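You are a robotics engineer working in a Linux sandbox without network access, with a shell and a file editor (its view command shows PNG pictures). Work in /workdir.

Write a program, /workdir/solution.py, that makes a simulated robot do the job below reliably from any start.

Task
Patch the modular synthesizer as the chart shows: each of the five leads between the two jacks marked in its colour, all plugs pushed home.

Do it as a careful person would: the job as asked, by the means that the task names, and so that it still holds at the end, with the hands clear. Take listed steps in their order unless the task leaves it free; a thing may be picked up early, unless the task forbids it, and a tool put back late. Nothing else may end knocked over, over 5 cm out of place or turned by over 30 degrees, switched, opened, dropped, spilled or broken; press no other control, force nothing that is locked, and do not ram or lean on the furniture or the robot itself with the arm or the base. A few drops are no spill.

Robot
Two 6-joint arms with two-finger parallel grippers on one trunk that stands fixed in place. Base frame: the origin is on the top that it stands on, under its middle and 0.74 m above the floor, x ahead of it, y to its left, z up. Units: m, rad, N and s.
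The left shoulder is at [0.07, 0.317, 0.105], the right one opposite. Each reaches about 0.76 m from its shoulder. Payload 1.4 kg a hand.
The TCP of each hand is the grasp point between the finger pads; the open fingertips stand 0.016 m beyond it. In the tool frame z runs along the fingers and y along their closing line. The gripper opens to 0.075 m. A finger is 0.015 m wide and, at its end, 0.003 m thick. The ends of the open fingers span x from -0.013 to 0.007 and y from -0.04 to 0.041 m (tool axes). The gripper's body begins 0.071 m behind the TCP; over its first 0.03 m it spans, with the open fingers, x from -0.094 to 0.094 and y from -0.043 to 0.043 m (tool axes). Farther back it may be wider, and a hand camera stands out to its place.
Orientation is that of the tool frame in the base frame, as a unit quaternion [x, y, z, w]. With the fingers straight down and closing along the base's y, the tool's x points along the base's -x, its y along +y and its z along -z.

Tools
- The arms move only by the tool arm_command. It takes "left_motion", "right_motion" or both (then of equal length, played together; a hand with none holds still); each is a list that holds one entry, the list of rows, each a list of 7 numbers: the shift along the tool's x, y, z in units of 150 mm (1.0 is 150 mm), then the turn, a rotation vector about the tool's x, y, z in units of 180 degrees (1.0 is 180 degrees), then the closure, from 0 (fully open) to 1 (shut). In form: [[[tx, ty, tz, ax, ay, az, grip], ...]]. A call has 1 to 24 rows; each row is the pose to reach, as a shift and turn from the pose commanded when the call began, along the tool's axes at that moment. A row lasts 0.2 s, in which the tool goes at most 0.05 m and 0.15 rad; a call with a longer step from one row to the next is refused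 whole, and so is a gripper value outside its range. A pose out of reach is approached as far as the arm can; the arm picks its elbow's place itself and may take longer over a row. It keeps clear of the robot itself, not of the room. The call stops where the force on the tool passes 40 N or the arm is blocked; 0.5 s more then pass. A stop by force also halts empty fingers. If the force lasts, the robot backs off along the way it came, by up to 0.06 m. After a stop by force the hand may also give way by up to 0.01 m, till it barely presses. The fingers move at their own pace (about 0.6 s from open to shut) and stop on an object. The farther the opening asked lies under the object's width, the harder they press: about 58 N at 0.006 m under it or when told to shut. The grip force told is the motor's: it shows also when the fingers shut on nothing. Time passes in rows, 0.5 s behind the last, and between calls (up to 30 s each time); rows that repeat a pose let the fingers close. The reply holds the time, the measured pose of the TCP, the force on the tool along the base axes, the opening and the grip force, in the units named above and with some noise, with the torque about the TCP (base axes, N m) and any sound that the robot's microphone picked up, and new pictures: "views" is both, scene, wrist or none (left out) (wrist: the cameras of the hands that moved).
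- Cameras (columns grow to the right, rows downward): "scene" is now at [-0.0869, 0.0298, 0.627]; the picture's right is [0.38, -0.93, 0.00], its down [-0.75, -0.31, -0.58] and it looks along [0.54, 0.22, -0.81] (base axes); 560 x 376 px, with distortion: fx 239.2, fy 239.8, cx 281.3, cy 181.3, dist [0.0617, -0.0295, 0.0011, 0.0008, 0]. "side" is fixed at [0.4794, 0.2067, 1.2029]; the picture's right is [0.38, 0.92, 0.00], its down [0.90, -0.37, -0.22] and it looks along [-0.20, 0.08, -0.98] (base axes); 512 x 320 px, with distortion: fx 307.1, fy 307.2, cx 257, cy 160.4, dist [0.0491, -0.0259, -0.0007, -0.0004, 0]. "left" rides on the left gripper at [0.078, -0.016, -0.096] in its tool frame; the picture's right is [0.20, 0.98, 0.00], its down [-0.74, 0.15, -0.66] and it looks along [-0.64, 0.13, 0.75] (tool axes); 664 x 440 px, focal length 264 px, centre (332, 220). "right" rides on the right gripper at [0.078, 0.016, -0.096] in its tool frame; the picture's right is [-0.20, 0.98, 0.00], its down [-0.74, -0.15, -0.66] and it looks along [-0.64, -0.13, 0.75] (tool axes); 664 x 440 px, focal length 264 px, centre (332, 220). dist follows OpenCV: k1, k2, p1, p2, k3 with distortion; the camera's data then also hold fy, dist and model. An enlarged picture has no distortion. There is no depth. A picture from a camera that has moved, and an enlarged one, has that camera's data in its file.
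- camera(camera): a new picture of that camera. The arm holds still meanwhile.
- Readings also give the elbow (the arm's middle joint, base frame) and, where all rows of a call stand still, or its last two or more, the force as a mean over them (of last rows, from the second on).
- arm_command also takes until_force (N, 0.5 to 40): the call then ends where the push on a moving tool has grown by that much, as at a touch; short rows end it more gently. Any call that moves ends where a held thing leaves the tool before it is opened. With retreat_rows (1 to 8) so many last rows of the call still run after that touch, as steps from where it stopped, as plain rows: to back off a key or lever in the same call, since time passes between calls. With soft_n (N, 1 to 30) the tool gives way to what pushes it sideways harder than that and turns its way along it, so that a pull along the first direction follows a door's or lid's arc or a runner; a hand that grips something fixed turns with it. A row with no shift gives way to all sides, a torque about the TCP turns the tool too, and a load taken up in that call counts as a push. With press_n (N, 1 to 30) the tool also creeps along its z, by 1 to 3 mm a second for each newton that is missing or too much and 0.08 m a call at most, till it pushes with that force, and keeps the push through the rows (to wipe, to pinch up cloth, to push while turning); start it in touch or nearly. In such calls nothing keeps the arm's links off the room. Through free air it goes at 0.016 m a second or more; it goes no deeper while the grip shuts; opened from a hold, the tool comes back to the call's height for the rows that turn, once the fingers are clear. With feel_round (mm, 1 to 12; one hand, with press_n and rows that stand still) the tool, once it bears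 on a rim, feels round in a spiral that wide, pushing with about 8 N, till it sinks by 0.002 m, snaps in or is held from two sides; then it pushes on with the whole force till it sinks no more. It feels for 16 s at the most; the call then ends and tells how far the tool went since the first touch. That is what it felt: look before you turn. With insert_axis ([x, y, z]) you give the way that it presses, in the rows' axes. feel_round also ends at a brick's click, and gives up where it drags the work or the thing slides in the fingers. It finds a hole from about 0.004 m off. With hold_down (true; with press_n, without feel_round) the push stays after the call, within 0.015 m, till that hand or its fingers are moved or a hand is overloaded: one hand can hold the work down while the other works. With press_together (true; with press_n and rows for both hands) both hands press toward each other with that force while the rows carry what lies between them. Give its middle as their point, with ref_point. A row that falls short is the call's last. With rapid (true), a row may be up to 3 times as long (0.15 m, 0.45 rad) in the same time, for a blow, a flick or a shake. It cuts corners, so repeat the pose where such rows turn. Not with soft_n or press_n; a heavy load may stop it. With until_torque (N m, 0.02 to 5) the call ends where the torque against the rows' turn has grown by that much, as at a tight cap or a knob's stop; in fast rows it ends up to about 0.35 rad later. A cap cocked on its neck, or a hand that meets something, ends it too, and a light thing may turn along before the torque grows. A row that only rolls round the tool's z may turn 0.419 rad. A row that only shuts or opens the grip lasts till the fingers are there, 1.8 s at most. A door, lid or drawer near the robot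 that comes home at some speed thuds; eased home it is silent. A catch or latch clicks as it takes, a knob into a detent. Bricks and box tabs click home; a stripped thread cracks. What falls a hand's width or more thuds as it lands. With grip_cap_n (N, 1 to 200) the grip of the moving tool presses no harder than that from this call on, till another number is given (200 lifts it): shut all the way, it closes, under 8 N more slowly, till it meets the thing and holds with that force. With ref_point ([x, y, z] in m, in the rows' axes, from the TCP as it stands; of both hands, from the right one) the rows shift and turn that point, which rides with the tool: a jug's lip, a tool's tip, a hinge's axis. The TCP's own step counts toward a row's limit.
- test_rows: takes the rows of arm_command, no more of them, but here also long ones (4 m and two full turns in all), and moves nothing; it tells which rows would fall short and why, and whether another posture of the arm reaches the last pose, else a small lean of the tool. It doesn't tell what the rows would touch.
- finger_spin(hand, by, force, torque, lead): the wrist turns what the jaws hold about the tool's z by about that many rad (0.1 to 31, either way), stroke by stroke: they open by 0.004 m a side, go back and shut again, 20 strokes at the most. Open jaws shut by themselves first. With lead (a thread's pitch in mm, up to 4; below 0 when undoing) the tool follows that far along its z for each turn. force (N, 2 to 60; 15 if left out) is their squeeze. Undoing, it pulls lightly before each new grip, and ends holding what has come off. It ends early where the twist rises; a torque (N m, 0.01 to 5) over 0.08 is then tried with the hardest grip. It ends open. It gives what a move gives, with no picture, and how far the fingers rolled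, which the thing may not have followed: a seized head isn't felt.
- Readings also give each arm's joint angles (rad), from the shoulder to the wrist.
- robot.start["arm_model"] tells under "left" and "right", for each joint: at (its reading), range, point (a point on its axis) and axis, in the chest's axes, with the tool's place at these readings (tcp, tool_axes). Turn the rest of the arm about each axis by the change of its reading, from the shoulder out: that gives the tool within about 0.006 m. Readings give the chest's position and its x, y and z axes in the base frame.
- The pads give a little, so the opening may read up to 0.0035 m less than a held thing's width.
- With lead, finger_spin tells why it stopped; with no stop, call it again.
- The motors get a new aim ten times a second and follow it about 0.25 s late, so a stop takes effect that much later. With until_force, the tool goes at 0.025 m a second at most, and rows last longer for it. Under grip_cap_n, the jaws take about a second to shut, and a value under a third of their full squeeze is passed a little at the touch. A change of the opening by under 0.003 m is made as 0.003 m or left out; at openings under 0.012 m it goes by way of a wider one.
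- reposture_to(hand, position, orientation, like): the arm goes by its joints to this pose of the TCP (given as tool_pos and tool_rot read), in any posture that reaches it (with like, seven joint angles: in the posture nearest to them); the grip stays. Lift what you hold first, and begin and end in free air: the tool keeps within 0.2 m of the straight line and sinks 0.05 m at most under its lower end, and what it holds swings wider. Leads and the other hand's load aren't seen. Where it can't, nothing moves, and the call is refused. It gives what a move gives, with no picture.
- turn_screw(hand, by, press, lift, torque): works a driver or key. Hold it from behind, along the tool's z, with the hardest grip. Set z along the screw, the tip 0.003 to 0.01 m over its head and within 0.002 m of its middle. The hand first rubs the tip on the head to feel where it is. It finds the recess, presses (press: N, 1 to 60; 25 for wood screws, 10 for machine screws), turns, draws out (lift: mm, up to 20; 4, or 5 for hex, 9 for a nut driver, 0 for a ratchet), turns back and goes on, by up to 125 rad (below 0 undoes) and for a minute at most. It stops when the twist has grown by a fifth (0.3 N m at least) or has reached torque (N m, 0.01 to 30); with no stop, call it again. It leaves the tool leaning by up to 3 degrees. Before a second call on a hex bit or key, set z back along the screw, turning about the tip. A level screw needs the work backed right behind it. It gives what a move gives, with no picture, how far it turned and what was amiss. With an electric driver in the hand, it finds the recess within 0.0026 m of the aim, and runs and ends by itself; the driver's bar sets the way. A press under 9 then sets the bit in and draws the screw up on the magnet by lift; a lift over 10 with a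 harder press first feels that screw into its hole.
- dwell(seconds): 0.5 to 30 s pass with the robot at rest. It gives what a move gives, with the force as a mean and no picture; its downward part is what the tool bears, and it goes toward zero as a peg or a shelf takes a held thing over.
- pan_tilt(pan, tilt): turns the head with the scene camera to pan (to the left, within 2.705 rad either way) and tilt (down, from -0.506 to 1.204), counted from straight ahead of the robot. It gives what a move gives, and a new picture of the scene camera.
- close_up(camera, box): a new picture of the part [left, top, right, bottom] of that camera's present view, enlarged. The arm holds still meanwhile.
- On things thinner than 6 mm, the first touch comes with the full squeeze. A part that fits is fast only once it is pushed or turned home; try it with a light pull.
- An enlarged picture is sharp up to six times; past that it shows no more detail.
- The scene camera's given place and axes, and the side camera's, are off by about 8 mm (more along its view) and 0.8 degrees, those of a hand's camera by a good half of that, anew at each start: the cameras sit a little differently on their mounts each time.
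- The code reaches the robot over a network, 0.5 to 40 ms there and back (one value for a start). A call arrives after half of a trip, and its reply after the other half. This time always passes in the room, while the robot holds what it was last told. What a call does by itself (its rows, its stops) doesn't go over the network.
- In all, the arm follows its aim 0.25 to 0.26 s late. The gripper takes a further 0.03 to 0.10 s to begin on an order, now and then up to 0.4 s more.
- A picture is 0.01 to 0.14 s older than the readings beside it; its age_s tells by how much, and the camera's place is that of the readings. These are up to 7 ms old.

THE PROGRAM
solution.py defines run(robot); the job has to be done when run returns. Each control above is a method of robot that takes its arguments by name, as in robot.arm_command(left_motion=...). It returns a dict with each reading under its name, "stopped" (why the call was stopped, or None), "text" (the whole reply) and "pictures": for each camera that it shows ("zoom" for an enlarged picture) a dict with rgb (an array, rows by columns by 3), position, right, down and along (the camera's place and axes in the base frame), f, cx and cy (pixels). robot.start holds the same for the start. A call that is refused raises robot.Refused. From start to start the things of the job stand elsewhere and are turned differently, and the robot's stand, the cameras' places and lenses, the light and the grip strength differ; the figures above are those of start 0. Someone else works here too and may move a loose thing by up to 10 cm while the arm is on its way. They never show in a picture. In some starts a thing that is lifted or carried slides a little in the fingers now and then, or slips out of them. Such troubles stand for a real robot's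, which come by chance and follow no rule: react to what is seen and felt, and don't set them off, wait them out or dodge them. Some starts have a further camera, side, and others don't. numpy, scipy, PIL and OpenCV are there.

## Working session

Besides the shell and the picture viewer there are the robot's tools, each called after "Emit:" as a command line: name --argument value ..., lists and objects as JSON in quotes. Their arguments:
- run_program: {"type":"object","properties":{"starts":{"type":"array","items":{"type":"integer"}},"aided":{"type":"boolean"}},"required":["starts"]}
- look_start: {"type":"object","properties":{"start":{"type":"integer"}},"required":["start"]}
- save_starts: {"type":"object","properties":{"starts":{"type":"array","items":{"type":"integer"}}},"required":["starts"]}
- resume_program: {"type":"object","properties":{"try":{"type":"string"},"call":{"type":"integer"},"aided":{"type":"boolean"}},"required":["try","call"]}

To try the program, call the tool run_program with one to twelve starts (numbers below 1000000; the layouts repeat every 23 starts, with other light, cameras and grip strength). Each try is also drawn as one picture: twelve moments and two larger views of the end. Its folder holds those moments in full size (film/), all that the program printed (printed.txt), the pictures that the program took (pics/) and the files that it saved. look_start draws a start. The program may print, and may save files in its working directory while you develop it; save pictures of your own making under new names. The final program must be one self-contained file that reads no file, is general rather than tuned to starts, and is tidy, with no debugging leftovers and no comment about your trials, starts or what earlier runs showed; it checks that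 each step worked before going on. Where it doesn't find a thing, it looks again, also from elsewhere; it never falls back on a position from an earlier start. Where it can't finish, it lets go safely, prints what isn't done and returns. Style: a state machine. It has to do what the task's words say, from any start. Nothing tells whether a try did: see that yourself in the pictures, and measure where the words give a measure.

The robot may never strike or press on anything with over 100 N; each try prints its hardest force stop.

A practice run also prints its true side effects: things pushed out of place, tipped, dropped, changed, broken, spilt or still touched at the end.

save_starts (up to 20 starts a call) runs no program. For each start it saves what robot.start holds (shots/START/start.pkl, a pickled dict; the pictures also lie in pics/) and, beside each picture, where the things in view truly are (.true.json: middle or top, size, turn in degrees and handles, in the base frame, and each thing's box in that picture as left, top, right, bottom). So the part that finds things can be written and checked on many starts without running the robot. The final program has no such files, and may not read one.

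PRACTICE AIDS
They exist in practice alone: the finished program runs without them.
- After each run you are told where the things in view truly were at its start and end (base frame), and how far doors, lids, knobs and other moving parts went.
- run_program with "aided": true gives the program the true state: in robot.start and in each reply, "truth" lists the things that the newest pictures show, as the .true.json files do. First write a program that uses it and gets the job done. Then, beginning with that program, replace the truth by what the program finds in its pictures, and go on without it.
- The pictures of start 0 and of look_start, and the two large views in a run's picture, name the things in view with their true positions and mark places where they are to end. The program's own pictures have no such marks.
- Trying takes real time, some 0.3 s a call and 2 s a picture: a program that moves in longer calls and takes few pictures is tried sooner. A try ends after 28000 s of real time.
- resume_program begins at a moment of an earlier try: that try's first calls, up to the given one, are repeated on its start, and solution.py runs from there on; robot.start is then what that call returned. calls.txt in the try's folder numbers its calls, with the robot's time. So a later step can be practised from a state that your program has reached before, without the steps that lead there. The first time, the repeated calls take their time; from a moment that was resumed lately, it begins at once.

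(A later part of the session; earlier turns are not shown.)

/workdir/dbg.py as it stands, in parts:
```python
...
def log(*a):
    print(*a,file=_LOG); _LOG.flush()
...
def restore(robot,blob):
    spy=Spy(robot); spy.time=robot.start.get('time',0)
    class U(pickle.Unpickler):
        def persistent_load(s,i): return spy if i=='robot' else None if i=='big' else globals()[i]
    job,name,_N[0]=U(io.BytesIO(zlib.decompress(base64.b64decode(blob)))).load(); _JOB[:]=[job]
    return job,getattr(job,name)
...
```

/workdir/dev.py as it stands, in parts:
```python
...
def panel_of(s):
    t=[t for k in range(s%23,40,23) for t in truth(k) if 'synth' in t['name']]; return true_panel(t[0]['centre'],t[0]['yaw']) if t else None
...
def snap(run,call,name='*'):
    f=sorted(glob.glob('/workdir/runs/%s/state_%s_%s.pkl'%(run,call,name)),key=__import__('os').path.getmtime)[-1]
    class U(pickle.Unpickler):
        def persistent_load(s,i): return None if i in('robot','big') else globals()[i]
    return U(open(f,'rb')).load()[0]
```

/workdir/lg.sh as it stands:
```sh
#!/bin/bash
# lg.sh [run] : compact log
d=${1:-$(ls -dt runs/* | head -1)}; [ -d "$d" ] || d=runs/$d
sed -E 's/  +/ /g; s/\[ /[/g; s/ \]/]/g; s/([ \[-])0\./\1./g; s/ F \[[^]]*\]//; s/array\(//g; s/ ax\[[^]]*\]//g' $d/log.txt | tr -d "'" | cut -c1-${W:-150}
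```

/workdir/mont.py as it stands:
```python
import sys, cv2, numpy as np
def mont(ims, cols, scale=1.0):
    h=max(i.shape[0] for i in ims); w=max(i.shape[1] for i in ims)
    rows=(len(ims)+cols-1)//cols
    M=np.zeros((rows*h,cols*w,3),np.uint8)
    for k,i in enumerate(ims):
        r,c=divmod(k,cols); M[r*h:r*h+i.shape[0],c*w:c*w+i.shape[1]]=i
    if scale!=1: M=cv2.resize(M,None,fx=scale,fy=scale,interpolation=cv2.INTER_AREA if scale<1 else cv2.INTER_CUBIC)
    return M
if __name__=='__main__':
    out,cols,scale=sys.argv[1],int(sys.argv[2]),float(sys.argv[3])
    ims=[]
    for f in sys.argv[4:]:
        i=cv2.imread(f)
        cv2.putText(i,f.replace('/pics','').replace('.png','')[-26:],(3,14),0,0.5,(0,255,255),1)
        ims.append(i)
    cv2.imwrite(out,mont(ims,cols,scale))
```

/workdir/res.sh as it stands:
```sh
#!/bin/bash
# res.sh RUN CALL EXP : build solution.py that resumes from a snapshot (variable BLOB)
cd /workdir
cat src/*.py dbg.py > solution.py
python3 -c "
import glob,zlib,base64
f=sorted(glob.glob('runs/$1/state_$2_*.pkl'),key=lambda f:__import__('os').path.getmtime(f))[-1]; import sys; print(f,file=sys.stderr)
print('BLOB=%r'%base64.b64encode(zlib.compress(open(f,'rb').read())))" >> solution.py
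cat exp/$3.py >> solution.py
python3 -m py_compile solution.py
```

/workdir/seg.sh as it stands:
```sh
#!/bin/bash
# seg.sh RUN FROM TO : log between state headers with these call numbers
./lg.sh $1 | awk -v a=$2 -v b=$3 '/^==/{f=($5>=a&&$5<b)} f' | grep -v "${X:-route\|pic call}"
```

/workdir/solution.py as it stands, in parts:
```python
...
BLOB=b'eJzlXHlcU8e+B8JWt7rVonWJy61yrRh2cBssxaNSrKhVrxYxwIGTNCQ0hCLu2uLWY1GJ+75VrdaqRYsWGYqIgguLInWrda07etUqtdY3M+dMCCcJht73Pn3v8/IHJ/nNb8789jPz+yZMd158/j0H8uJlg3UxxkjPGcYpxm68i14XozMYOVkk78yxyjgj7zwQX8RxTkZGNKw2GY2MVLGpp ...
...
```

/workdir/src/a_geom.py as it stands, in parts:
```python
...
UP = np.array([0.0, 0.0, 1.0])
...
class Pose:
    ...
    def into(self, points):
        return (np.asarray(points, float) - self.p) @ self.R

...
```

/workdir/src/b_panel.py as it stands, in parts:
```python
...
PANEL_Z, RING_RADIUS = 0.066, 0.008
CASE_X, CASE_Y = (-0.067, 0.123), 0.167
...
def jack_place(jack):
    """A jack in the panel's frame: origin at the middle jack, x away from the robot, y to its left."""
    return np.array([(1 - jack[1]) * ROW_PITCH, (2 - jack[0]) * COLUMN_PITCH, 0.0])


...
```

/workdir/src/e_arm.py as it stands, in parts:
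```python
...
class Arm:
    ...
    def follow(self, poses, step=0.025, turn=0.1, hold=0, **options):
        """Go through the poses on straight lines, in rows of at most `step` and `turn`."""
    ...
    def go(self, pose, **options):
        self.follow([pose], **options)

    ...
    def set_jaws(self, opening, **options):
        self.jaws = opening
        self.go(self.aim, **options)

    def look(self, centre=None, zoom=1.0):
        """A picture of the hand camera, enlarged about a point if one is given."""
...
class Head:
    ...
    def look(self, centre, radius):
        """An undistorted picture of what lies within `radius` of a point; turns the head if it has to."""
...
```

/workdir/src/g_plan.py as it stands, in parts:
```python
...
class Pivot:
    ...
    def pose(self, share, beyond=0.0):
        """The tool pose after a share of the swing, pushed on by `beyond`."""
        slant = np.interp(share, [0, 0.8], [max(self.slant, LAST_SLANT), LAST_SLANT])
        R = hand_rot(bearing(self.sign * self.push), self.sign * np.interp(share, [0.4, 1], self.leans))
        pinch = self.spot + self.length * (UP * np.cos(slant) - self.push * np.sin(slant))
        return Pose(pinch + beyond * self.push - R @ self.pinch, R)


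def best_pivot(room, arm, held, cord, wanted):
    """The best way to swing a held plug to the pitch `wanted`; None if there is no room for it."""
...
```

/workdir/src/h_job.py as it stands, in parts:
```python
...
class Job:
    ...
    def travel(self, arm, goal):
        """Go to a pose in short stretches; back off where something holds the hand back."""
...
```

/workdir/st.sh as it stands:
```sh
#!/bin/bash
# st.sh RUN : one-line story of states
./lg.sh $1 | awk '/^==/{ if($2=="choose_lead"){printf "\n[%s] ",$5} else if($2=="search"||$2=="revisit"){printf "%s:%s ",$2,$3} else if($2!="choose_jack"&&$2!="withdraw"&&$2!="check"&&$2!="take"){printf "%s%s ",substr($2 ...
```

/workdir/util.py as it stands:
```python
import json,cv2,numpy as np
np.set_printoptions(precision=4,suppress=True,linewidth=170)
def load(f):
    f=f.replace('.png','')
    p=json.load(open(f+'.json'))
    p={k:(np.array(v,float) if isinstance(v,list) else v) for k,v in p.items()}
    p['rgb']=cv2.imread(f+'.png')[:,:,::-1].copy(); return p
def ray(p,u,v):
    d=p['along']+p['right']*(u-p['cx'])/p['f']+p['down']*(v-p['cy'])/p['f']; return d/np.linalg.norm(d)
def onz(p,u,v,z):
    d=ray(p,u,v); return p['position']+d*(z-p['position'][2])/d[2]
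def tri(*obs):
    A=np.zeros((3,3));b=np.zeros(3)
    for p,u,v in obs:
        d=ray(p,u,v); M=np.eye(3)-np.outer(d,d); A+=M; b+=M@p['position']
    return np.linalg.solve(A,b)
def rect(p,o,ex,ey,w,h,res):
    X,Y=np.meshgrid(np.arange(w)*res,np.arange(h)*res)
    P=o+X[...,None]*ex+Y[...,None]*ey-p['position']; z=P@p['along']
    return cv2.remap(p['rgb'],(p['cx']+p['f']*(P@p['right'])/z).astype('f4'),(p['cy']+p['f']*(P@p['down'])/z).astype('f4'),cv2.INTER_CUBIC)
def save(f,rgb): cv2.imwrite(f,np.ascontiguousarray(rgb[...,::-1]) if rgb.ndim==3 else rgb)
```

```bash
cd /workdir && cat dbg.py dev.py exp/full.py
```

```text
np.set_printoptions(precision=4,suppress=True,linewidth=220)
_LOG=open('log.txt','w')
def log(*a):
    print(*a,file=_LOG); _LOG.flush()
def things(r,name): return [t for t in r.get('truth',[]) if t['name']==name]
def extra(a): return [l.replace('hand out of reach, approached as far as the arm can','OOR')[:130] for l in a.reply['text'].split('\n') if not l.startswith(('left_','right_','chest','head ','time','stops so far')) and 'joints allow' not in l]
def say(a,tag=''):
    log('   ',a.side[0],tag,'t%.1f'%a.reply['time'],'p',a.pose.p.round(3),'z',a.pose.R[:,2].round(2),'f%d'%np.degrees(bearing(a.pose.R[:,0])),'err',np.round((a.pose.p-a.aim.p)*1e3,1),'F',np.array(a.reply[a.side+'_contact_force']),'o',a.opening,a.reply[a.side+'_grip_force'],*extra(a))
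def true_panel(c,yaw):
    R=exp_rot(UP*np.radians(yaw+90)); return Pose(np.array([c[0],c[1],PANEL_Z])+R@[-0.028,0,0],R)
def ps(p): return None if p is None else '%s %s ax%s dir%d pitch%d s%.2f'%(p.colour,p.middle.round(4),p.axis.round(2),np.degrees(bearing(p.axis)),np.degrees(pitch_in_hand(p)),p.score)
_N=[0]; _LIMIT=[2000]
class Spy:
    def __init__(s,r): s.r=r; s.start=r.start; s.Refused=r.Refused; s.time=0
    def __getattr__(s,n):
        def f(**k):
            if _N[0]>_LIMIT[0]: raise SystemError('call budget')
            rep=getattr(s.r,n)(**k); _N[0]+=1; s.time=rep.get('time',s.time)
            for c,p in (rep.get('pictures') or {}).items():
                log('      pic call',_N[0],n,k.get('camera',''),*[(t['name'][0],t['centre'],t['tilt']) for t in rep.get('truth',[]) if 'plug' in t['name'] and t['name'].startswith(str(_JOB[0].colour if _JOB else ''))])
            return rep
        return f
_JOB=[]
def _wrap(owner,name,show):
    f=owner[name] if isinstance(owner,dict) else getattr(owner,name)
    def g(*a,**k):
        r=f(*a,**k); show(r,*a,**k); return r
    g.__name__=name
    if isinstance(owner,dict): owner[name]=g
    else: setattr(owner,name,g)
_wrap(Arm,'follow',lambda r,a,*x,**k: say(a,'T' if k.get('turn')==0.145 else ''))
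_wrap(Room,'loose_plugs',lambda r,*a,**k: log('      loose',[ps(p) for p in r]))
_wrap(Room,'route',lambda r,*a,**k: log('      route',r[0] and len(r[0]),'gap %.3f'%r[1],'top %.2f'%max(p.p[2] for p in r[0] or [a[2]])))
_wrap(globals(),'held_plug',lambda r,*a,**k: log('      held',ps(r),'tip',r.tip))
_wrap(globals(),'fit_panel',lambda r,*a,**k: log('      panel',r[0].p,np.degrees(log_rot(r[0].R)).round(1),len(r[1])))
_wrap(globals(),'best_drop',lambda r,*a,**k: log('      drop',r and ps(a[2].moved(r))))
_wrap(globals(),'best_pivot',lambda r,*a,**k: log('      pivot',r and (r.spot.round(3),'push',int(np.degrees(bearing(r.push))),'slant',int(np.degrees(r.slant)),np.degrees(r.leans).round(),'L%.3f'%r.length,'strain %.3f w%d'%(a[3].moved(r.pose(0,-0.022)).strain(a[2]),np.degrees(a[3].moved(r.pose(0,-0.022)).winding)))))
_wrap(globals(),'best_stance',lambda r,*a,**k: log('      stance',a[4],'r%.3f'%a[1].kin.radius(a[0].jack_point(a[4])),'pitch%d'%np.degrees(pitch_in_hand(a[2])),'%.2f'%r[0],r[1] is not None and int(np.degrees(bearing(r[1][:,0])))))
_wrap(globals(),'standing_plug',lambda r,*a,**k: log('      standing',a[3],'rise %.4f s%.2f'%(r.rise,r.score)))
_wrap(Job,'tip_over_jack',lambda r,j: log('      tip',(r*1e3).round(1),'tilt',np.degrees((j.left.pose.R@j.held.axis)@j.panel.R)[:2].round(1),'k%.3f'%j.stretch))
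_wrap(Arm,'reaches',lambda r,*a: r or log('      unreachable'))
_wrap(Job,'choose_grip',lambda r,j,*a,**k: log('      grip',r and (j.arm.side,j.to_insert,ps(j.plug),j.grip.R[:,2].round(2),int(np.degrees(bearing(j.grip.R[:,0]))))))
import pickle,io,base64,zlib,types
class _P(pickle.Pickler):
    def persistent_id(s,o):
        if isinstance(o,Spy): return 'robot'
        if isinstance(o,type) and globals().get(o.__name__) is o and o.__name__ in _OWN: return o.__name__
        if isinstance(o,np.ndarray) and o.size>50000: return 'big'
_OWN=('Job','Arm','Head','Room','Pose','View','Plug','Kinematics','Cord')
def snapshot(job,name):
    b=io.BytesIO(); _P(b).dump((job,name,_N[0])); open('state_%d_%s.pkl'%(_N[0],name),'wb').write(b.getvalue())
def restore(robot,blob):
    spy=Spy(robot); spy.time=robot.start.get('time',0)
    class U(pickle.Unpickler):
        def persistent_load(s,i): return spy if i=='robot' else None if i=='big' else globals()[i]
    job,name,_N[0]=U(io.BytesIO(zlib.decompress(base64.b64decode(blob)))).load(); _JOB[:]=[job]
    return job,getattr(job,name)
def drive(job,state,until=None,hook=None,calls=1500):
    _JOB[:]=[job]; _LIMIT[0]=_N[0]+calls
    while state:
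        snapshot(job,state.__name__)
        log('==',state.__name__,job.colour,'call',_N[0],'t%.0f'%job.robot.time)
        name=state.__name__
        try: state=state()
        except Hitch as e:
            log('HITCH',e); print('HITCH',_N[0],name,job.colour,str(e)[:60])
            if not hasattr(job,'recover'): return
            state=job.recover
        if hook: hook(job,name)
        if until and until(job,name): break
    print('seated',len(job.room.seated),'home',len(job.home),'t',job.robot.time,'calls',_N[0])
def peek(job,name):
    if name=='withdraw':
        job.head.look(job.room.panel.out([0.03,0,0.04]),0.24)
def jac(kin,q):
    p=kin.tool(q); J=np.zeros((6,6))
    for i in range(6):
        d=kin.tool(q+1e-5*np.eye(6)[i]); J[:,i]=np.r_[d.p-p.p,log_rot(d.R@p.R.T)]/1e-5
    return J
def jlog(a):
    q=np.array(a.reply[a.side+'_joint angles'])[[0,1,3,4,5,6]]; qm=a.kin.joints(a.pose); qc=a.kin.joints(a.aim)
    tau=jac(a.kin,qm).T@np.r_[a.force,a.reply[a.side+'_moment']]
    log('      J dq',((qc-qm)*1e3).round(1),'tau',tau.round(2),'M',a.reply[a.side+'_moment'],'qerr',((q-qm)*1e3).round(0))
import glob,json,time,pickle,sys
for _f in sorted(glob.glob('/workdir/src/*.py')): exec(compile(open(_f).read(),_f,'exec'))
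from util import load,save
from mont import mont
def V(f): return View(load(f))
def true_panel(c,yaw):
    R=exp_rot(UP*np.radians(yaw+90)); return Pose(np.array([c[0],c[1],PANEL_Z])+R@[-0.028,0,0],R)
def draw(v,plugs,im=None):
    im=v.rgb.copy() if im is None else im
    for p in plugs:
        fr=p.frame(v.pose.p)
        for o in (BARREL,SHAFT,BOOT):
            h=silhouette(v,fr,o,10)[3]
            cv2.polylines(im,[np.round(h*8).astype(np.int32)],True,(0,255,255),1,cv2.LINE_AA,3)
        u=v.project(p.middle); cv2.putText(im,'%.2f'%p.score,(int(u[0])+12,int(u[1])),0,0.4,(255,255,255),1)
    return im
def truth(s):
    T={}
    for f in sorted(glob.glob('/workdir/shots/%d/pics/*.true.json'%s)):
        d=json.load(open(f))
        for t in (d if isinstance(d,list) else d.get('things',d)): T[(t['name'],tuple(t['centre']))]=t
    return list(T.values())
def start_of(s):
    class R: start=pickle.load(open('/workdir/shots/%d/start.pkl'%s,'rb'))
    return R
def panel_of(s):
    t=[t for k in range(s%23,40,23) for t in truth(k) if 'synth' in t['name']]; return true_panel(t[0]['centre'],t[0]['yaw']) if t else None
def ps(p): return None if p is None else '%s %s tilt%d dir%d pitch%.1f s%.2f'%(p.colour,p.middle.round(4),np.degrees(np.arccos(-p.axis[2])),np.degrees(bearing(p.axis)),np.degrees(pitch_in_hand(p)),p.score)
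def room_of(s,panel=None):
    R=start_of(s); room=Room([Arm(R,'left'),Arm(R,'right')]); room.panel=panel or panel_of(s); room.chart=chart_frame(room.panel); return room
np.set_printoptions(precision=4,suppress=True,linewidth=200)
def snap(run,call,name='*'):
    f=sorted(glob.glob('/workdir/runs/%s/state_%s_%s.pkl'%(run,call,name)),key=__import__('os').path.getmtime)[-1]
    class U(pickle.Unpickler):
        def persistent_load(s,i): return None if i in('robot','big') else globals()[i]
    return U(open(f,'rb')).load()[0]
def run(robot):
    job=Job(Spy(robot)); drive(job,job.survey,hook=peek,until=lambda j,n: sum(j.hitches.values())>=8,calls=1400)
```

```bash
cd /workdir && cat piv.py; python3 piv.py 021 | sort | head -70; ls runs | tail -8
```

```text
import re,sys,glob
for d in sorted(glob.glob('runs/%s_*'%sys.argv[1])):
    L=open(d+'/log.txt').read().split('\n'); 
    for i,l in enumerate(L):
        if l.startswith('      pivot ('):
            head=next(x for x in L[i::-1] if x.startswith('==')).split()
            p0=next(re.search(r'pitch(-?\d+)',x).group(1) for x in L[i::-1] if x.startswith('      held'))
            out=[];last=''
            for x in L[i+1:]:
                if x.startswith('=='): break
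                if x.startswith('HITCH'): out.append('LOST')
                m=re.search(r'err \[([^\]]*)\]',x)
                if m: e=[float(v) for v in m.group(1).split()]; last='%.0f'%((e[0]**2+e[1]**2)**.5)
                if x.startswith('      held'): out.append('%s(%s)'%(re.search(r'pitch(-?\d+)',x).group(1),last))
            print(d[-7:],head[2][:3],head[4],'from',p0,re.search(r"L0\.(\d+)",l).group(1),re.search(r"w(-?\d+)",l).group(0),' '.join(out))
_start0 pur 185 from 74 052 w-36 7(8) -2(7) -1(2)
_start0 pur 251 from -61 049 w128 -9(4) -5(6) -2(6) -2(1)
_start0 yel 25 from 96 049 w-2 16(8) 10(11) 7(10) 8(2)
_start0 yel 98 from -72 049 w150 -3(5) 0(6) 3(6) 3(1)
_start2 blu 534 from 95 052 w-28 16(9) 9(11) 10(5)
_start2 blu 602 from -71 045 w132 -9(7) 0(9) 5(9) 5(3)
_start2 gre 348 from 104 053 w34 10(6) 2(6) 4(0)
_start2 gre 431 from -64 046 w-138 -4(3) 2(4) 5(5) 6(1)
_start2 gre 472 from 61 051 w-165 44(16) LOST
_start2 gre 500 from 72 050 w-165 45(17) LOST
_start2 pur 181 from 82 052 w-11 16(7) 9(8) 10(1)
_start2 pur 245 from -84 046 w113 -4(3) 0(6) 4(6) 4(1)
_start2 red 671 from 81 052 w15 17(3) 11(6) 3(6) 7(4)
_start2 yel 27 from 95 050 w7 16(9) 6(7) 7(2)
_start2 yel 94 from -71 047 w130 -12(5) -6(9) 0(9) 0(2)
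_start3 blu 575 from 83 053 w12 14(8) 7(9) 6(1)
_start3 gre 369 from 95 054 w31 -3(5) 1(3)
_start3 gre 448 from -86 046 w-147 3(4) 3(6) 3(2)
_start3 gre 477 from 68 064 w8 -3(6) 0(2)
_start3 pur 237 from 79 052 w7 12(7) 8(8) 7(1)
_start3 pur 302 from -72 049 w107 8(7) 9(2)
_start3 yel 24 from 94 051 w-41 28(20) 31(2)
_start3 yel 39 from 31 048 w-37 LOST
_start3 yel 58 from 80 051 w0 LOST
_start3 yel 80 from 79 053 w2 23(16) 10(18) 11(21) 11(1)
_start5 blu 552 from 101 052 w-32 11(6) 7(7) 9(2)
_start5 blu 631 from -70 046 w145 -8(10) 0(13) 3(15) 4(3)
_start5 gre 406 from 73 057 w50 -3(5) -2(1)
_start5 gre 481 from -87 047 w-132 -1(5) 2(7) 5(7) 6(2)
_start5 pur 184 from 77 053 w-35 0(7) 1(1)
_start5 pur 246 from -73 049 w122 -9(5) -4(7) -1(7) -1(2)
_start5 pur 288 from -80 047 w129 -8(7) -4(8) -4(1)
_start5 pur 331 from 64 051 w145 14(14) LOST
_start5 pur 372 from 73 050 w152 19(18) LOST
_start5 pur 886 from 72 050 w152 LOST
_start5 pur 925 from 71 050 w152 8(10) LOST
_start5 pur 966 from 71 051 w152 LOST
_start5 red 763 from 79 053 w-4 -3(5) 0(1)
_start5 red 824 from -65 052 w-138 5(2) 6(0)
_start5 yel 25 from 102 052 w-13 11(6) 8(7) 8(2)
_start5 yel 94 from -68 048 w148 -9(9) -3(13) 0(14) 0(2)
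019_start0
020_start0
020_start2
021_start0
021_start2
021_start3
021_start5
022_start2
```

```bash
cd /workdir && for s in 0 2 3 5; do echo "--- $s"; ./st.sh 021_start$s | cut -c1-420; done
```

```text
--- 0
surv 
[4] search:yellow appr turn25 turn45 carr take53 alig ente regr pres 
[83] search:yellow appr turn98 turn112 carr take122 alig ente regr pres 
[149] search:purple appr lay_162 appr turn185 turn200 carr take207 alig ente regr pres 
[234] search:purple appr search:purple appr turn251 turn269 carr take279 alig back take285 alig back take291 alig back take297 alig back take303 alig back take309 alig back take315 <<too many tries to meet the j>> reco lay_317 <<something holds the hand bac>> reco insp <<something holds the hand bac>> reco insp <<something holds the hand bac>> reco insp <<the arm did not get there>> reco insp <<the arm did not get th
--- 2
surv 
[6] search:yellow appr turn27 turn46 carr take53 alig ente regr pres 
[79] search:yellow appr turn94 turn108 carr take116 alig ente regr pres 
[143] search:purple appr lay_157 appr turn181 turn195 carr take201 alig ente regr pres 
[230] search:purple appr turn245 turn262 carr take271 alig ente regr pres regr pres 
[317] search:green <<something holds the hand bac>> reco insp 
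[330] search:green appr turn348 turn368 carr take376 alig ente back take391 alig ente regr pres 
[416] search:green appr turn431 turn445 carr <<something holds the hand bac>> reco lay_450 appr appr turn472 <<stopped in row 3 (left hand)>> reco insp 
[485] search:green appr turn500 <<stopped in row 3 (left hand)>> reco insp 
[513] search:blue appr turn534 turn553 carr take560 alig ente regr pres 
[587] search:blue appr turn602 turn617 carr take625 alig ente regr pres 
[651] search:red appr turn671 turn689 carr take698 alig ente regr pres 
[732] search:red <<no plug found that can be ta>> reco insp 
[768] search:red <<no plug found that can be ta>> 
--- 3
surv 
[5] search:yellow appr turn24 turn39 <<stopped in row 10 (left hand>> reco 
[45] search:yellow appr turn58 <<stopped in row 16 (left hand>> reco 
[68] search:yellow appr turn80 turn96 carr take103 alig ente regr <<the plug has left the jack>> reco 
[124] search:yellow appr turn136 carr take139 alig ente regr pres 
[167] search:yellow <<no plug found that can be ta>> reco insp 
[196] search:purple appr lay_209 appr turn237 turn251 carr take257 alig ente regr pres 
[287] search:purple appr turn302 turn316 carr take325 alig ente regr pres 
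[350] search:green appr turn369 turn387 carr take394 alig ente regr pres 
[422] search:green appr appr turn448 turn464 carr take475 turn477 turn496 carr take509 alig ente regr pres 
[533] search:blue appr lay_548 appr appr turn575 turn590 carr take598 alig ente regr pres 
[625] search:blue appr search:blue <<no plug found that can be ta>> 
--- 5
surv 
[4] search:yellow appr turn25 turn44 carr take51 alig ente regr pres 
[79] search:yellow appr turn94 turn110 carr take120 alig ente regr pres 
[148] search:purple appr lay_160 appr turn184 turn196 carr take204 alig ente regr pres 
[232] search:purple appr turn246 turn260 carr <<something holds the hand bac>> reco lay_264 appr appr turn288 turn302 carr <<something holds the hand bac>> reco insp 
[313] search:purple appr turn331 <<stopped in row 3 (left hand)>> reco insp 
[353] search:purple appr turn372 <<stopped in row 4 (left hand)>> reco insp 
[390] search:green appr turn406 turn420 carr take428 alig ente back take439 alig ente regr pres 
[466] search:green appr turn481 turn498 carr take510 alig ente regr pres 
[538] search:blue appr turn552 turn572 carr take580 alig ente regr pres 
[608] search:blue appr search:blue appr turn631 turn653 carr take664 alig ente back take675 alig ente back take688 alig ente back take703 alig ente regr pres regr pres 
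[743] search:red appr turn763 turn776 carr take783 alig ente regr pres 
[808] search:red appr turn824 turn834 carr take843 alig ente regr pres 
[869] search:purple appr turn886 <<stopped in row 13 (left hand>> reco insp 
[906] search:purple appr turn925 <<stopped in row 1 (left hand)>> reco insp 
[947] search:purple appr turn966 <<stopped in row 15 (left hand>> reco insp 
[986] fini 
```

```bash
cd /workdir && W=230 X=route ./seg.sh 021_start3 5 103 | cut -c1-230
```

```text
== choose_lead None call 5 t8
== search yellow call 5 t8
 pic call 6 close_up scene (y, [.36, -.037, .007], 90) (y, [.397, -.023, .007], 90)
 loose [yellow [.4011 -.0326 .007] dir112 pitch-82 s0.97, yellow [.3635 -.0467 .0074] dir112 pitch-79 s0.96]
 grip (left, True, yellow [.4011 -.0326 .007] dir112 pitch-82 s0.97, [.05, -.13, -.99]), 112)
== approach yellow call 6 t8
 l T t12.0 p [.076 .596 .212] z [.01 .29 -.96] f-92 err [.9 -.2 -1.1] o .0328 .1
 l T t14.1 p [.175 .543 .211] z [.13 .25 -.96] f-119 err [-1. -.6 1.] o .0328 .0
 l T t16.2 p [.281 .454 .209] z [.23 .13 -.96] f-154 err [-.4 -. -.6] o .0328 .1
 l T t18.3 p [.328 .325 .21] z [.26 -.02 -.97] f170 err [-.4 2.2 .1] o .0328 .0
 l T t20.5 p [.305 .186 .21] z [.2 -.15 -.97] f134 err [.3 . .1] o .0328 .0
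 l T t22.6 p [.286 .084 .22] z [.16 -.23 -.96] f112 err [. 1. .5] o .0328 .0
 l T t24.7 p [.364 .008 .223] z [.23 -.31 -.92] f111 err [.5 -.5 1.9] o .0328 .1
 l T t26.9 p [.398 -.026 .084] z [.05 -.13 -.99] f112 err [.4 -2.6 2.7] o .0328 .1
 pic call 15 close_up left (y, [.36, -.037, .007], 90) (y, [.397, -.023, .007], 90)
 loose [yellow [.3575 -.0489 .0166] dir108 pitch-91 s0.96, yellow [.3948 -.0373 .0152] dir108 pitch-93 s0.95]
 grip (left, True, yellow [.3575 -.0489 .0166] dir108 pitch-91 s0.96, [.04, -.13, -.99]), 108)
 l t28.6 p [.356 -.045 .043] z [.03 -.13 -.99] f108 err [-.9 1. -1.4] o .0328 .1
 pic call 17 close_up left (y, [.36, -.037, .007], 90) (y, [.397, -.023, .007], 90)
 loose [yellow [.357 -.0517 .0141] dir108 pitch-97 s0.94, yellow [.3947 -.0393 .0138] dir108 pitch-100 s0.68]
 grip (left, True, yellow [.357 -.0517 .0141] dir108 pitch-97 s0.94, [.04, -.13, -.99]), 108)
 l t29.8 p [.356 -.048 .044] z [.04 -.13 -.99] f108 err [-.2 .7 2.5] o .0328 .0
 l t30.5 p [.356 -.048 .043] z [.04 -.13 -.99] f108 err [.3 1.4 3.9] o .0328 .1
== take yellow call 19 t30
 l t31.8 p [.358 -.052 .019] z [.05 -.13 -.99] f108 err [.3 .1 5.8] o .0328 .0
 l t32.5 p [.359 -.051 .02] z [.05 -.14 -.99] f108 err [1.9 1.2 3.2] o .0328 .0
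 l t33.8 p [.357 -.052 .02] z [.04 -.14 -.99] f108 err [-.4 .4 3.] o .0124 53.2
 l t35.4 p [.353 -.044 .082] z [.04 -.13 -.99] f108 err [-1.5 -1. -2.1] o .0124 52.8
== choose_jack yellow call 23 t35
 pic call 24 close_up left (y, [.354, -.031, .07], 90) (y, [.398, -.023, .007], 90)
 held yellow [.0005 .0001 .0076] dir0 pitch94 s0.73 tip [.0479 .0002 .0037]
== turn_plug yellow call 24 t35
 pivot ([.268, .038, .031]), push, 91, slant, 64, [-30., 7.]), L0.051, strain .000 w-41)
 l T t36.9 p [.345 -.046 .081] z [.04 -.19 -.98] f106 err [1.2 .3 -1.9] o .0124 53.3
 l T t38.0 p [.333 -.045 .078] z [.04 -.26 -.96] f103 err [1.7 1.1 -2.2] o .0124 53.5
 l T t39.1 p [.318 -.043 .074] z [.03 -.32 -.95] f100 err [1.2 .6 -2.2] o .0124 53.0
 l T t40.2 p [.303 -.037 .07] z [.03 -.39 -.92] f97 err [1.9 1.2 -1.4] o .0124 53.0
 l T t41.3 p [.284 -.028 .063] z [.03 -.45 -.89] f94 err [1.7 1.9 -.4] o .0124 53.2
 l T t42.2 p [.272 -.021 .057] z [.02 -.5 -.87] f92 err [1.7 2.2 -1.2] o .0124 52.8
 l t43.5 p [.271 -.021 .057] z [.02 -.49 -.87] f92 err [.7 2.1 -1.2] o .0132 6.4
 l t45.1 p [.268 -.003 .058] z [.01 -.51 -.86] f91 err [-.7 -4.2 -.] o .0132 5.0
 l t45.8 p [.268 -.002 .059] z [.01 -.52 -.86] f91 err [-.8 -6.9 1.3] o .0132 5.5
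 l t46.5 p [.268 -.002 .06] z [.01 -.52 -.85] f90 err [-.6 -9.2 2.4] o .0132 5.4
 l t50.2 p [.268 .014 .088] z [-. .03 -1.] f91 err [.2 -20. -1.5] o .0132 5.3
 pic call 36 close_up left (y, [.273, .018, .064], 36) (y, [.35, -.043, .007], 90)
 held yellow [-.0051 .0004 .0118] dir0 pitch28 s0.90 tip [.0173 .0004 .0537]
 l t51.3 p [.269 .014 .088] z [-. .03 -1.] f91 err [.3 -19.9 -1.5] o .0124 53.2
 l t52.4 p [.268 -.003 .089] z [-.02 .11 -.99] f91 err [-1.4 -1.5 .1] o .0124 52.5
 pic call 39 close_up left (y, [.274, .004, .066], 41) (y, [.351, -.042, .007], 90)
 held yellow [-.0069 .0007 .0143] dir0 pitch31 s0.92 tip [.0181 .0008 .0547]
== turn_plug yellow call 39 t52
 pivot ([.268, .038, .034]), push, 91, slant, 31, [., 7.]), L0.048, strain .000 w-37)
 l T t53.8 p [.269 -.002 .087] z [-. .01 -1.] f91 err [-.1 -.6 -1.8] o .0124 52.8
 l t54.5 p [.268 -.001 .087] z [-. .01 -1.] f91 err [-.3 .6 -1.8] o .0132 5.9
 l t55.6 p [.268 .015 .087] z [.01 -.02 -1.] f91 err [-.2 -7.5 -1.2] o .0132 5.6
HITCH stopped in row 10 (left hand): the held thing left the tool; the commanded pose is now the measured one
== recover yellow call 43 t58
 l t59.4 p [.268 .034 .096] z [-.01 .11 -.99] f91 err [-.1 . -.1] o .033 .0
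 l t61.1 p [.269 .035 .173] z [.1 -.06 -.99] f92 err [.8 .2 -2.8] o .033 .1
== choose_lead yellow call 45 t61
== search yellow call 45 t61
 pic call 46 close_up scene (y, [.311, -.031, .007], 90) (y, [.349, -.042, .007], 90)
 loose [yellow [.3098 -.041 .0061] dir74 pitch89 s0.97, yellow [.3459 -.0511 .0083] dir65 pitch109 s0.94]
 grip (left, True, yellow [.3098 -.041 .0061] dir74 pitch89 s0.97, [.04, .13, -.99]), 74)
== approach yellow call 46 t61
 l T t64.4 p [.305 -.05 .082] z [.08 .04 -1.] f75 err [-1.5 1.8 .2] o .033 .0
 pic call 48 close_up left (y, [.311, -.031, .007], 90) (y, [.349, -.042, .007], 90)
 loose [yellow [.303 -.047 .0161] dir72 pitch83 s0.97, yellow [.339 -.0575 .018] dir72 pitch72 s0.94]
 grip (left, True, yellow [.303 -.047 .0161] dir72 pitch83 s0.97, [.04, .13, -.99]), 72)
 l t65.7 p [.302 -.05 .045] z [.04 .12 -.99] f72 err [.5 .9 .9] o .033 .0
 pic call 50 close_up left (y, [.311, -.031, .007], 90) (y, [.349, -.042, .007], 90)
 loose [yellow [.3027 -.0465 .0132] dir72 pitch91 s0.99, yellow [.3393 -.0576 .0142] dir69 pitch94 s0.74]
 grip (left, True, yellow [.3027 -.0465 .0132] dir72 pitch91 s0.99, [.04, .13, -.99]), 72)
 l t66.8 p [.301 -.05 .042] z [.04 .13 -.99] f72 err [-.1 .2 .9] o .033 .0
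 l t67.5 p [.302 -.05 .041] z [.04 .13 -.99] f72 err [.3 .6 .8] o .033 .0
== take yellow call 52 t68
 l t68.9 p [.302 -.048 .019] z [.04 .13 -.99] f72 err [-1. -.7 3.8] o .033 .2
 l t69.6 p [.302 -.048 .018] z [.04 .13 -.99] f72 err [-.9 -1.2 6.4] o .033 .1
 l t70.3 p [.301 -.048 .018] z [.04 .13 -.99] f72 err [-1.7 -.4 2.4] o .033 .0
 l t71.8 p [.302 -.048 .018] z [.04 .13 -.99] f72 err [-.7 -.1 2.5] o .0126 53.3
 l t73.3 p [.301 -.056 .081] z [.09 .04 -1.] f72 err [1. .5 -3.1] o .0126 52.7
== choose_jack yellow call 57 t73
 pic call 58 close_up left (y, [.309, -.039, .068], 86) (y, [.351, -.042, .007], 90)
 held yellow [.0014 -.0002 .0071] dir1 pitch80 s0.89 tip [.0481 .0011 .0152]
== turn_plug yellow call 58 t73
 pivot ([.268, .038, .031]), push, 91, slant, 50, [-30., 7.]), L0.051, strain .000 w0)
 l T t74.7 p [.298 -.052 .079] z [.06 -.06 -1.] f76 err [. .1 -2.7] o .0126 53.5
 l T t75.8 p [.294 -.046 .076] z [.04 -.17 -.98] f81 err [-.3 .8 -2.7] o .0126 52.4
 l T t77.0 p [.287 -.038 .073] z [.03 -.29 -.96] f84 err [-1. .7 -2.7] o .0126 52.6
 l T t78.1 p [.28 -.029 .07] z [.02 -.39 -.92] f88 err [-.2 .6 -2.5] o .0126 53.2
 l T t79.3 p [.27 -.016 .066] z [.01 -.49 -.87] f91 err [-.5 1.8 -2.2] o .0126 52.9
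 l t80.0 p [.268 -.016 .066] z [.01 -.49 -.87] f91 err [-1.7 1.5 -2.5] o .0134 5.7
 l t81.6 p [.27 .003 .069] z [.01 -.5 -.86] f91 err [.1 -3.5 .6] o .0137 5.2
HITCH stopped in row 16 (left hand): the held thing left the tool; the commanded pose is now the measured one
== recover yellow call 66 t85
 l t86.2 p [.269 .03 .088] z [-. .11 -.99] f91 err [-.4 -.3 -.1] o .033 .0
 l t87.9 p [.27 .031 .166] z [.1 -.06 -.99] f91 err [.4 .1 -2.2] o .033 .0
== choose_lead yellow call 68 t88
== search yellow call 68 t88
 pic call 69 close_up scene (y, [.303, -.021, .007], 90) (y, [.343, -.039, .007], 90)
 loose [yellow [.3372 -.0465 .0076] dir48 pitch97 s0.97, yellow [.2984 -.0295 .0084] dir56 pitch104 s0.94]
 grip (left, True, yellow [.3372 -.0465 .0076] dir48 pitch97 s0.97, [.18, .21, -.96]), 48)
== approach yellow call 69 t88
 l T t91.3 p [.323 -.064 .082] z [.22 .11 -.97] f50 err [. -1.1 .7] o .033 .0
 pic call 71 close_up left (y, [.303, -.021, .007], 90) (y, [.343, -.039, .007], 90)
 loose [yellow [.332 -.0557 .0155] dir48 pitch101 s0.99, yellow [.2949 -.0371 .0151] dir59 pitch109 s0.99]
 grip (left, True, yellow [.332 -.0557 .0155] dir48 pitch101 s0.99, [.09, .1 , -.99]), 48)
 l t92.7 p [.329 -.06 .046] z [.1 .11 -.99] f48 err [.1 -.4 1.9] o .033 .1
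 pic call 73 close_up left (y, [.303, -.021, .007], 90) (y, [.343, -.039, .007], 90)
 loose [yellow [.3338 -.0533 .0131] dir50 pitch91 s1.00, yellow [.297 -.034 .0134] dir61 pitch113 s0.89]
 grip (left, True, yellow [.3338 -.0533 .0131] dir50 pitch91 s1.00, [.09, .11, -.99]), 50)
 l t94.0 p [.332 -.058 .043] z [.09 .1 -.99] f49 err [.9 -.9 2.1] o .033 .1
 l t94.8 p [.33 -.056 .039] z [.09 .11 -.99] f50 err [-.5 -.2 -.6] o .033 .0
== take yellow call 75 t95
 l t96.1 p [.33 -.055 .019] z [.09 .11 -.99] f50 err [-2.1 -2.3 5.3] o .033 .0
 l t96.8 p [.33 -.055 .019] z [.09 .11 -.99] f50 err [-2. -1.7 2.5] o .033 .0
 l t98.1 p [.332 -.056 .019] z [.09 .1 -.99] f50 err [-.4 -2.6 2.5] o .0126 53.0
 l t99.6 p [.328 -.061 .078] z [.11 .07 -.99] f50 err [.4 .3 -5.9] o .0126 53.0
== choose_jack yellow call 79 t100
 pic call 80 close_up left (y, [.304, -.021, .007], 90) (y, [.34, -.043, .065], 89)
 held yellow [.0034 .0002 .0075] dir0 pitch79 s0.71 tip [.0501 .0001 .0159]
== turn_plug yellow call 80 t100
 pivot ([.268, .038, .031]), push, 91, slant, 49, [-30., 7.]), L0.053, strain .000 w2)
 l T t101.2 p [.319 -.056 .08] z [.08 -.04 -1.] f58 err [-1.2 -.1 -2.6] o .0126 53.0
 l T t102.3 p [.312 -.049 .078] z [.06 -.16 -.99] f67 err [. -.6 -2.] o .0126 53.1
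 l T t103.4 p [.3 -.04 .074] z [.04 -.28 -.96] f75 err [-.1 -.6 -2.4] o .0126 53.5
 l T t104.7 p [.288 -.03 .071] z [.02 -.39 -.92] f83 err [1.4 .1 -2.7] o .0126 53.3
 l T t105.8 p [.27 -.02 .069] z [.01 -.49 -.87] f91 err [.4 -.5 -1.1] o .0126 52.8
 l t107.0 p [.27 -.019 .068] z [.01 -.49 -.87] f91 err [.4 .1 -1.4] o .0132 6.0
 l t108.7 p [.27 .001 .07] z [.01 -.51 -.86] f91 err [.7 -4. .2] o .0132 4.7
 l t112.4 p [.269 .013 .088] z [. .05 -1.] f91 err [.5 -15.6 -1.2] o .0132 4.6
 pic call 89 close_up left (y, [.304, -.02, .007], 90) (y, [.273, .019, .063], 33)
 held yellow [-.0011 -.0001 .0112] dir0 pitch23 s0.90 tip [.0175 .0002 .0549]
 l t113.7 p [.27 .026 .086] z [.01 .06 -1.] f91 err [1.5 -17.8 -3.2] o .0132 4.5
 pic call 91 close_up left (y, [.304, -.02, .007], 90) (y, [.274, .026, .058], 21)
 held yellow [-.0037 -.0007 .0098] dir0 pitch10 s0.95 tip [.005 -.0008 .0565]
 l t114.5 p [.27 .026 .086] z [.02 .05 -1.] f91 err [1.7 -20.8 -3.4] o .0132 3.6
 pic call 93 close_up left (y, [.304, -.02, .007], 90) (y, [.274, .026, .058], 21)
 held yellow [-.0042 -.0006 .0106] dir0 pitch11 s0.94 tip [.0049 -.0007 .0572]
 l t115.6 p [.27 .026 .086] z [.02 .05 -1.] f90 err [2.1 -20.7 -3.5] o .0122 53.3
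 l t116.9 p [.268 -.004 .088] z [-.01 .11 -.99] f91 err [-.9 -.5 -.9] o .012 53.3
 pic call 96 close_up left (y, [.306, -.02, .007], 90) (y, [.274, -.001, .061], 25)
 held yellow [-.0048 -.0005 .0115] dir4 pitch11 s0.84 tip [.0046 .0002 .0581]
== turn_plug yellow call 96 t117
 stance (2, 1) r0.188 pitch7 .01 94
 stance (2, 1) r0.188 pitch11 .01 94
== carry yellow call 96 t117
 l T t118.7 p [.27 -.004 .139] z [.09 -.05 -.99] f91 err [.5 -. -3.3] o .012 52.6
 l T t119.8 p [.277 .037 .173] z [.11 -.12 -.99] f91 err [1.3 -1.7 -2.1] o .012 53.1
 l T t121.0 p [.274 .1 .187] z [.09 -.15 -.98] f92 err [.8 -.4 -2.] o .012 52.8
 l T t122.2 p [.258 .154 .193] z [.08 -.19 -.98] f92 err [.1 -1.5 .2] o .012 53.5
 l T t123.3 p [.234 .201 .187] z [.09 -.23 -.97] f93 err [.7 -.3 -.3] o .012 53.0
 l T t124.2 p [.224 .214 .182] z [.04 -.22 -.97] f93 err [.6 -.3 -2.1] o .012 52.7
 l t125.3 p [.225 .214 .144] z [. -.2 -.98] f94 err [.9 .3 -.3] o .012 52.7
```

```bash
cd /workdir && cat > exp/piv3.py <<'EOF'
def run(robot):
    job,state=restore(robot,BLOB); arm,room=job.left,job.room
    wanted=np.radians(7)
    pivot=best_pivot(room,arm,job.held,job.cord,wanted)
    job.travel(arm,pivot.pose(0,-0.022))
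    arm.set_jaws(0.0,grip_cap_n=2)
    beyond=0.002
    arm.go(pivot.pose(0,beyond),step=0.008)
    job.head.look(arm.pose.p+0.03*UP,0.13)
    for share in (0.2,0.4,0.6,0.8,1.0):
        arm.follow([pivot.pose(share-0.1,beyond),pivot.pose(share,beyond)],step=0.007,turn=0.06)
        job.head.look(arm.pose.p+0.03*UP,0.13)
EOF
./res.sh 021_start3 80 piv3; cat pic.py
```

```text
# pic.py cols scale RUN:call[,call..] ...  -> v/a.png with the first picture at or after each call
import sys,glob,re,cv2,os
from mont import mont
def table(run):
    calls=[int(m.group(1)) for m in re.finditer(r'pic call (\d+)',open('runs/%s/log.txt'%run).read())]
    files=sorted((f for f in glob.glob('runs/%s/pics/*.png'%run) if not os.path.basename(f).startswith('000')),key=lambda f:int(os.path.basename(f).split('_')[0]))
    if len(calls)!=len(files): print('mismatch',len(calls),len(files)); files=files[-len(calls):]
    return list(zip(calls,files))
if __name__=='__main__':
    ims=[]
    for a in sys.argv[3:]:
        run,cs=a.split(':'); T=table(run)
        for c in cs.split(','):
            k,f=next((k,f) for k,f in T if k>=int(c)); i=cv2.imread(f); print(k,f)
            cv2.putText(i,'%s c%d'%(run[-7:],k),(3,22),0,0.8,(0,255,255),2); ims.append(i)
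    cv2.imwrite('v/a.png',mont(ims,int(sys.argv[1]),float(sys.argv[2])))runs/021_start3/state_80_turn_plug.pkl
```

Emit:
resume_program --try "021_start3" --call 80 --aided true

```text
start 3: the program ran to its end; ended at 114 s after 18 calls; force stops 0; side effects: ms yellow lead b is still touched; ms yellow lead is still touched; picture: runs/023_start3/film.png
truly, at the start (base frame, m): red patch lead middle [0.313, 0.777, 0.003]; red patch plug middle [0.297, 0.653, 0.007], turned 165.0 degrees; red patch plug middle [0.259, 0.664, 0.007], turned 166.0 degrees; yellow patch lead middle [0.342, -0.123, 0.009]; yellow patch plug middle [0.36, -0.037, 0.007], turned 22.0 degrees; yellow patch plug middle [0.397, -0.023, 0.007], turned 22.0 degrees; green patch lead middle [0.476, 0.693, 0.003]; green patch plug middle [0.459, 0.57, 0.007], turned 164.0 degrees; green patch plug middle [0.42, 0.581, 0.007], turned 165.0 degrees; blue patch lead middle [0.317, -0.282, 0.003]; blue patch plug middle [0.285, -0.162, 0.007], turned 96.0 degrees; blue patch plug middle [0.325, -0.157, 0.007], turned 8.0 degrees; purple patch lead middle [0.401, -0.285, 0.003]; purple patch plug middle [0.363, -0.166, 0.007], turned 4.0 degrees; purple patch plug middle [0.403, -0.16, 0.007], turned 11.0 degrees; modular synthesizer middle [0.249, 0.208, 0.04], turned -88.0 degrees
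truly, at the end (base frame, m): red patch lead middle [0.313, 0.777, 0.003]; red patch plug middle [0.297, 0.653, 0.007], turned 165.0 degrees; red patch plug middle [0.259, 0.664, 0.007], turned 166.0 degrees; yellow patch lead middle [0.221, -0.036, 0.031]; yellow patch plug middle [0.304, -0.02, 0.007], turned 149.0 degrees; yellow patch plug middle [0.273, 0.02, 0.063], turned -87.0 degrees; green patch lead middle [0.476, 0.693, 0.003]; green patch plug middle [0.459, 0.57, 0.007], turned 164.0 degrees; green patch plug middle [0.42, 0.581, 0.007], turned 165.0 degrees; blue patch lead middle [0.313, -0.282, 0.003]; blue patch plug middle [0.256, -0.165, 0.007], turned 19.0 degrees; blue patch plug middle [0.325, -0.157, 0.007], turned 6.0 degrees; purple patch lead middle [0.401, -0.285, 0.003]; purple patch plug middle [0.363, -0.166, 0.007], turned 4.0 degrees; purple patch plug middle [0.403, -0.16, 0.007], turned 11.0 degrees; modular synthesizer middle [0.249, 0.208, 0.04], turned -88.0 degrees
```

```bash
cd /workdir && python3 pic.py 3 0.9 023_start3:87,89,91,93,95,97 && ./lg.sh 023_start3 | tail -14
```

```text
mismatch 6 7
88 runs/023_start3/pics/107_zoom.png
90 runs/023_start3/pics/110_zoom.png
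92 runs/023_start3/pics/112_zoom.png
94 runs/023_start3/pics/114_zoom.png
96 runs/023_start3/pics/116_zoom.png
98 runs/023_start3/pics/118_zoom.png
 l T t105.4 p [.27 -.019 .068] z [.01 -.49 -.87] f91 err [.2 .1 -1.7] o .0126 53.1
 l t106.1 p [.27 -.019 .069] z [.01 -.49 -.87] f91 err [-. .1 -.7] o .0132 5.8
 l t107.2 p [.27 . .07] z [.02 -.5 -.86] f90 err [.7 -4.6 .1] o .0132 5.4
 pic call 88 close_up scene (y, [.305, -.021, .007], 90) (y, [.272, .011, .049], 52)
 l t108.7 p [.27 .004 .077] z [.02 -.52 -.86] f90 err [1.1 -7. 1.4] o .0132 5.1
 pic call 90 close_up scene (y, [.305, -.021, .007], 90) (y, [.272, .013, .056], 46)
 l t109.6 p [.27 .008 .081] z [.02 -.52 -.85] f90 err [1.2 -9.4 .6] o .0134 5.2
 pic call 92 close_up scene (y, [.305, -.021, .007], 90) (y, [.272, .016, .059], 40)
 l t110.9 p [.27 .013 .087] z [.01 -.34 -.94] f90 err [.9 -10.9 1.7] o .0134 4.9
 pic call 94 close_up scene (y, [.304, -.02, .007], 90) (y, [.273, .02, .063], 31)
 l t112.2 p [.269 .016 .089] z [.01 -.16 -.99] f91 err [1. -14. .1] o .0134 5.4
 pic call 96 close_up scene (y, [.304, -.02, .007], 90) (y, [.273, .021, .064], 30)
 l t113.6 p [.268 .013 .088] z [-. .05 -1.] f91 err [.1 -15.8 -1.3] o .0134 4.9
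 pic call 98 close_up scene (y, [.304, -.02, .007], 90) (y, [.273, .02, .063], 33)
```

View /workdir/v/a.png

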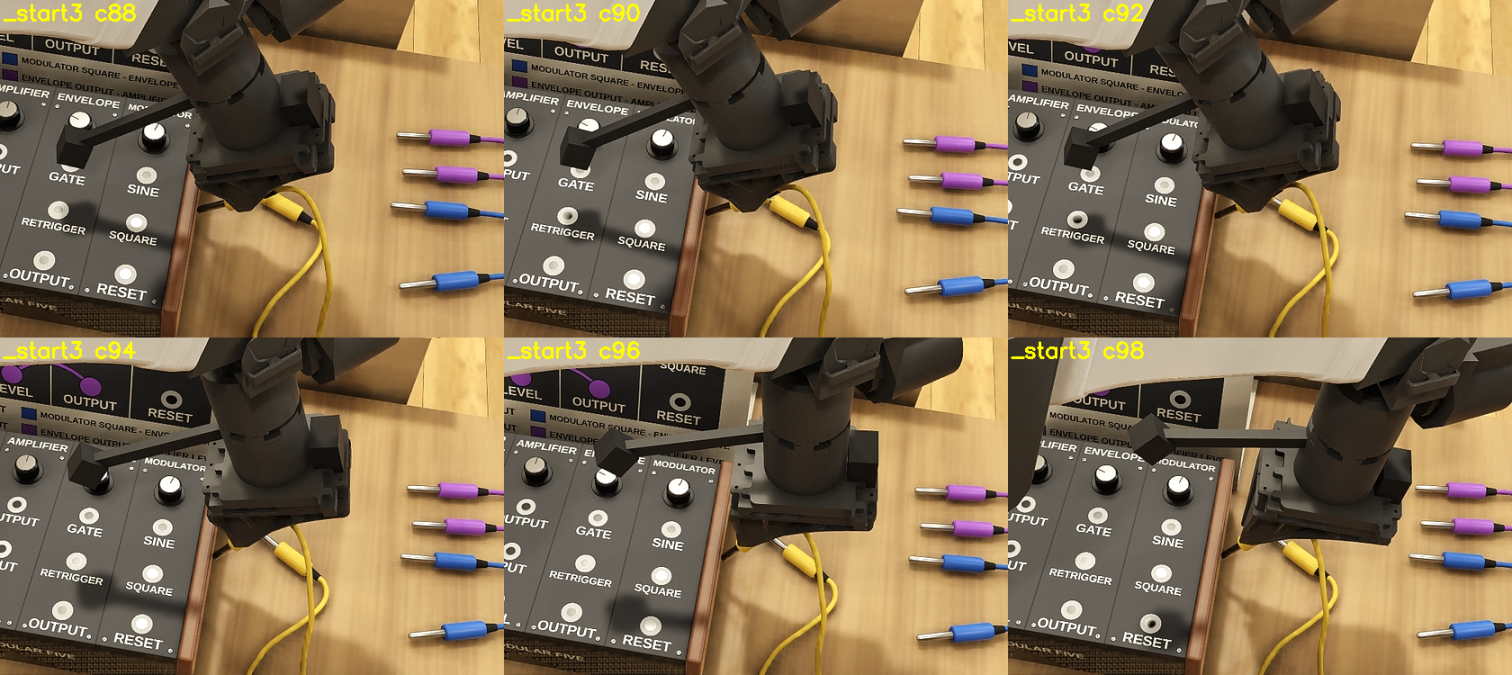

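```bash
cd /workdir && cat > t12.py <<'EOF'
from dev import *
import re
for s in (0,2,3,5):
    run='021_start%d'%s; L=open('runs/%s/log.txt'%run).read().split('\n'); P=panel_of(s); seen=Counter()
    for i,l in enumerate(L):
        if l.startswith('== withdraw'):
            col=l.split()[2]; seen[col]+=1
            if seen[col]>1: continue
            call=int(l.split()[4]); job=snap(run,call,'withdraw')
            for x in L[i:i+60]:
                m=re.findall(r"\('\w', \[([^\]]*)\], (\d+)\)",x)
                m=[(P.into(np.array(eval(a))),int(t)) for a,t in m]
                m=[(p,t) for p,t in m if t>10]
                if m:
                    p,t=m[0]; g=next((x for x in L[i:i+90] if 'grip (' in x),'')
                    print(s,col,job.jack,'x %.3f out %.3f z %.3f tilt %d'%(p[0],abs(p[1])-CASE_Y,p[2]+PANEL_Z,t),'dist %.3f'%np.linalg.norm((p-jack_place(job.jack))[:2]),re.findall(r'dir-?\d+',g)); break
EOF
python3 t12.py
```

```text
0 yellow (2, 1) x 0.148 out 0.052 z 0.008 tilt 83 dist 0.264 ['dir-30']
0 purple (3, 2) x 0.085 out 0.028 z 0.029 tilt 40 dist 0.185 ['dir-88']
2 yellow (2, 1) x 0.059 out 0.082 z 0.008 tilt 82 dist 0.256 ['dir-32']
2 purple (3, 2) x 0.113 out 0.044 z 0.007 tilt 90 dist 0.216 ['dir-22']
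2 green (1, 1) x 0.113 out 0.087 z 0.007 tilt 90 dist 0.222 ['dir12']
2 blue (3, 0) x 0.104 out 0.037 z 0.007 tilt 90 dist 0.154 ['dir-35']
2 red (1, 0) x 0.006 out 0.095 z 0.007 tilt 91 dist 0.203 []
3 yellow (2, 1) x 0.068 out 0.007 z 0.032 tilt 34 dist 0.187 ['dir102']
3 purple (3, 2) x 0.110 out 0.078 z 0.007 tilt 89 dist 0.240 ['dir-29']
3 green (1, 1) x 0.170 out 0.101 z 0.007 tilt 90 dist 0.268 ['dir32']
3 blue (3, 0) x -0.021 out 0.022 z 0.029 tilt 41 dist 0.143 ['dir-51']
5 yellow (2, 1) x -0.034 out 0.092 z 0.011 tilt 77 dist 0.262 ['dir-119']
5 purple (3, 2) x 0.104 out 0.049 z 0.007 tilt 90 dist 0.214 ['dir-26']
5 green (1, 1) x 0.139 out 0.039 z 0.007 tilt 90 dist 0.200 ['dir18']
5 blue (3, 0) x 0.012 out 0.046 z 0.033 tilt 31 dist 0.154 ['dir-122']
5 red (1, 0) x 0.157 out 0.022 z 0.007 tilt 90 dist 0.170 ['dir9']
```

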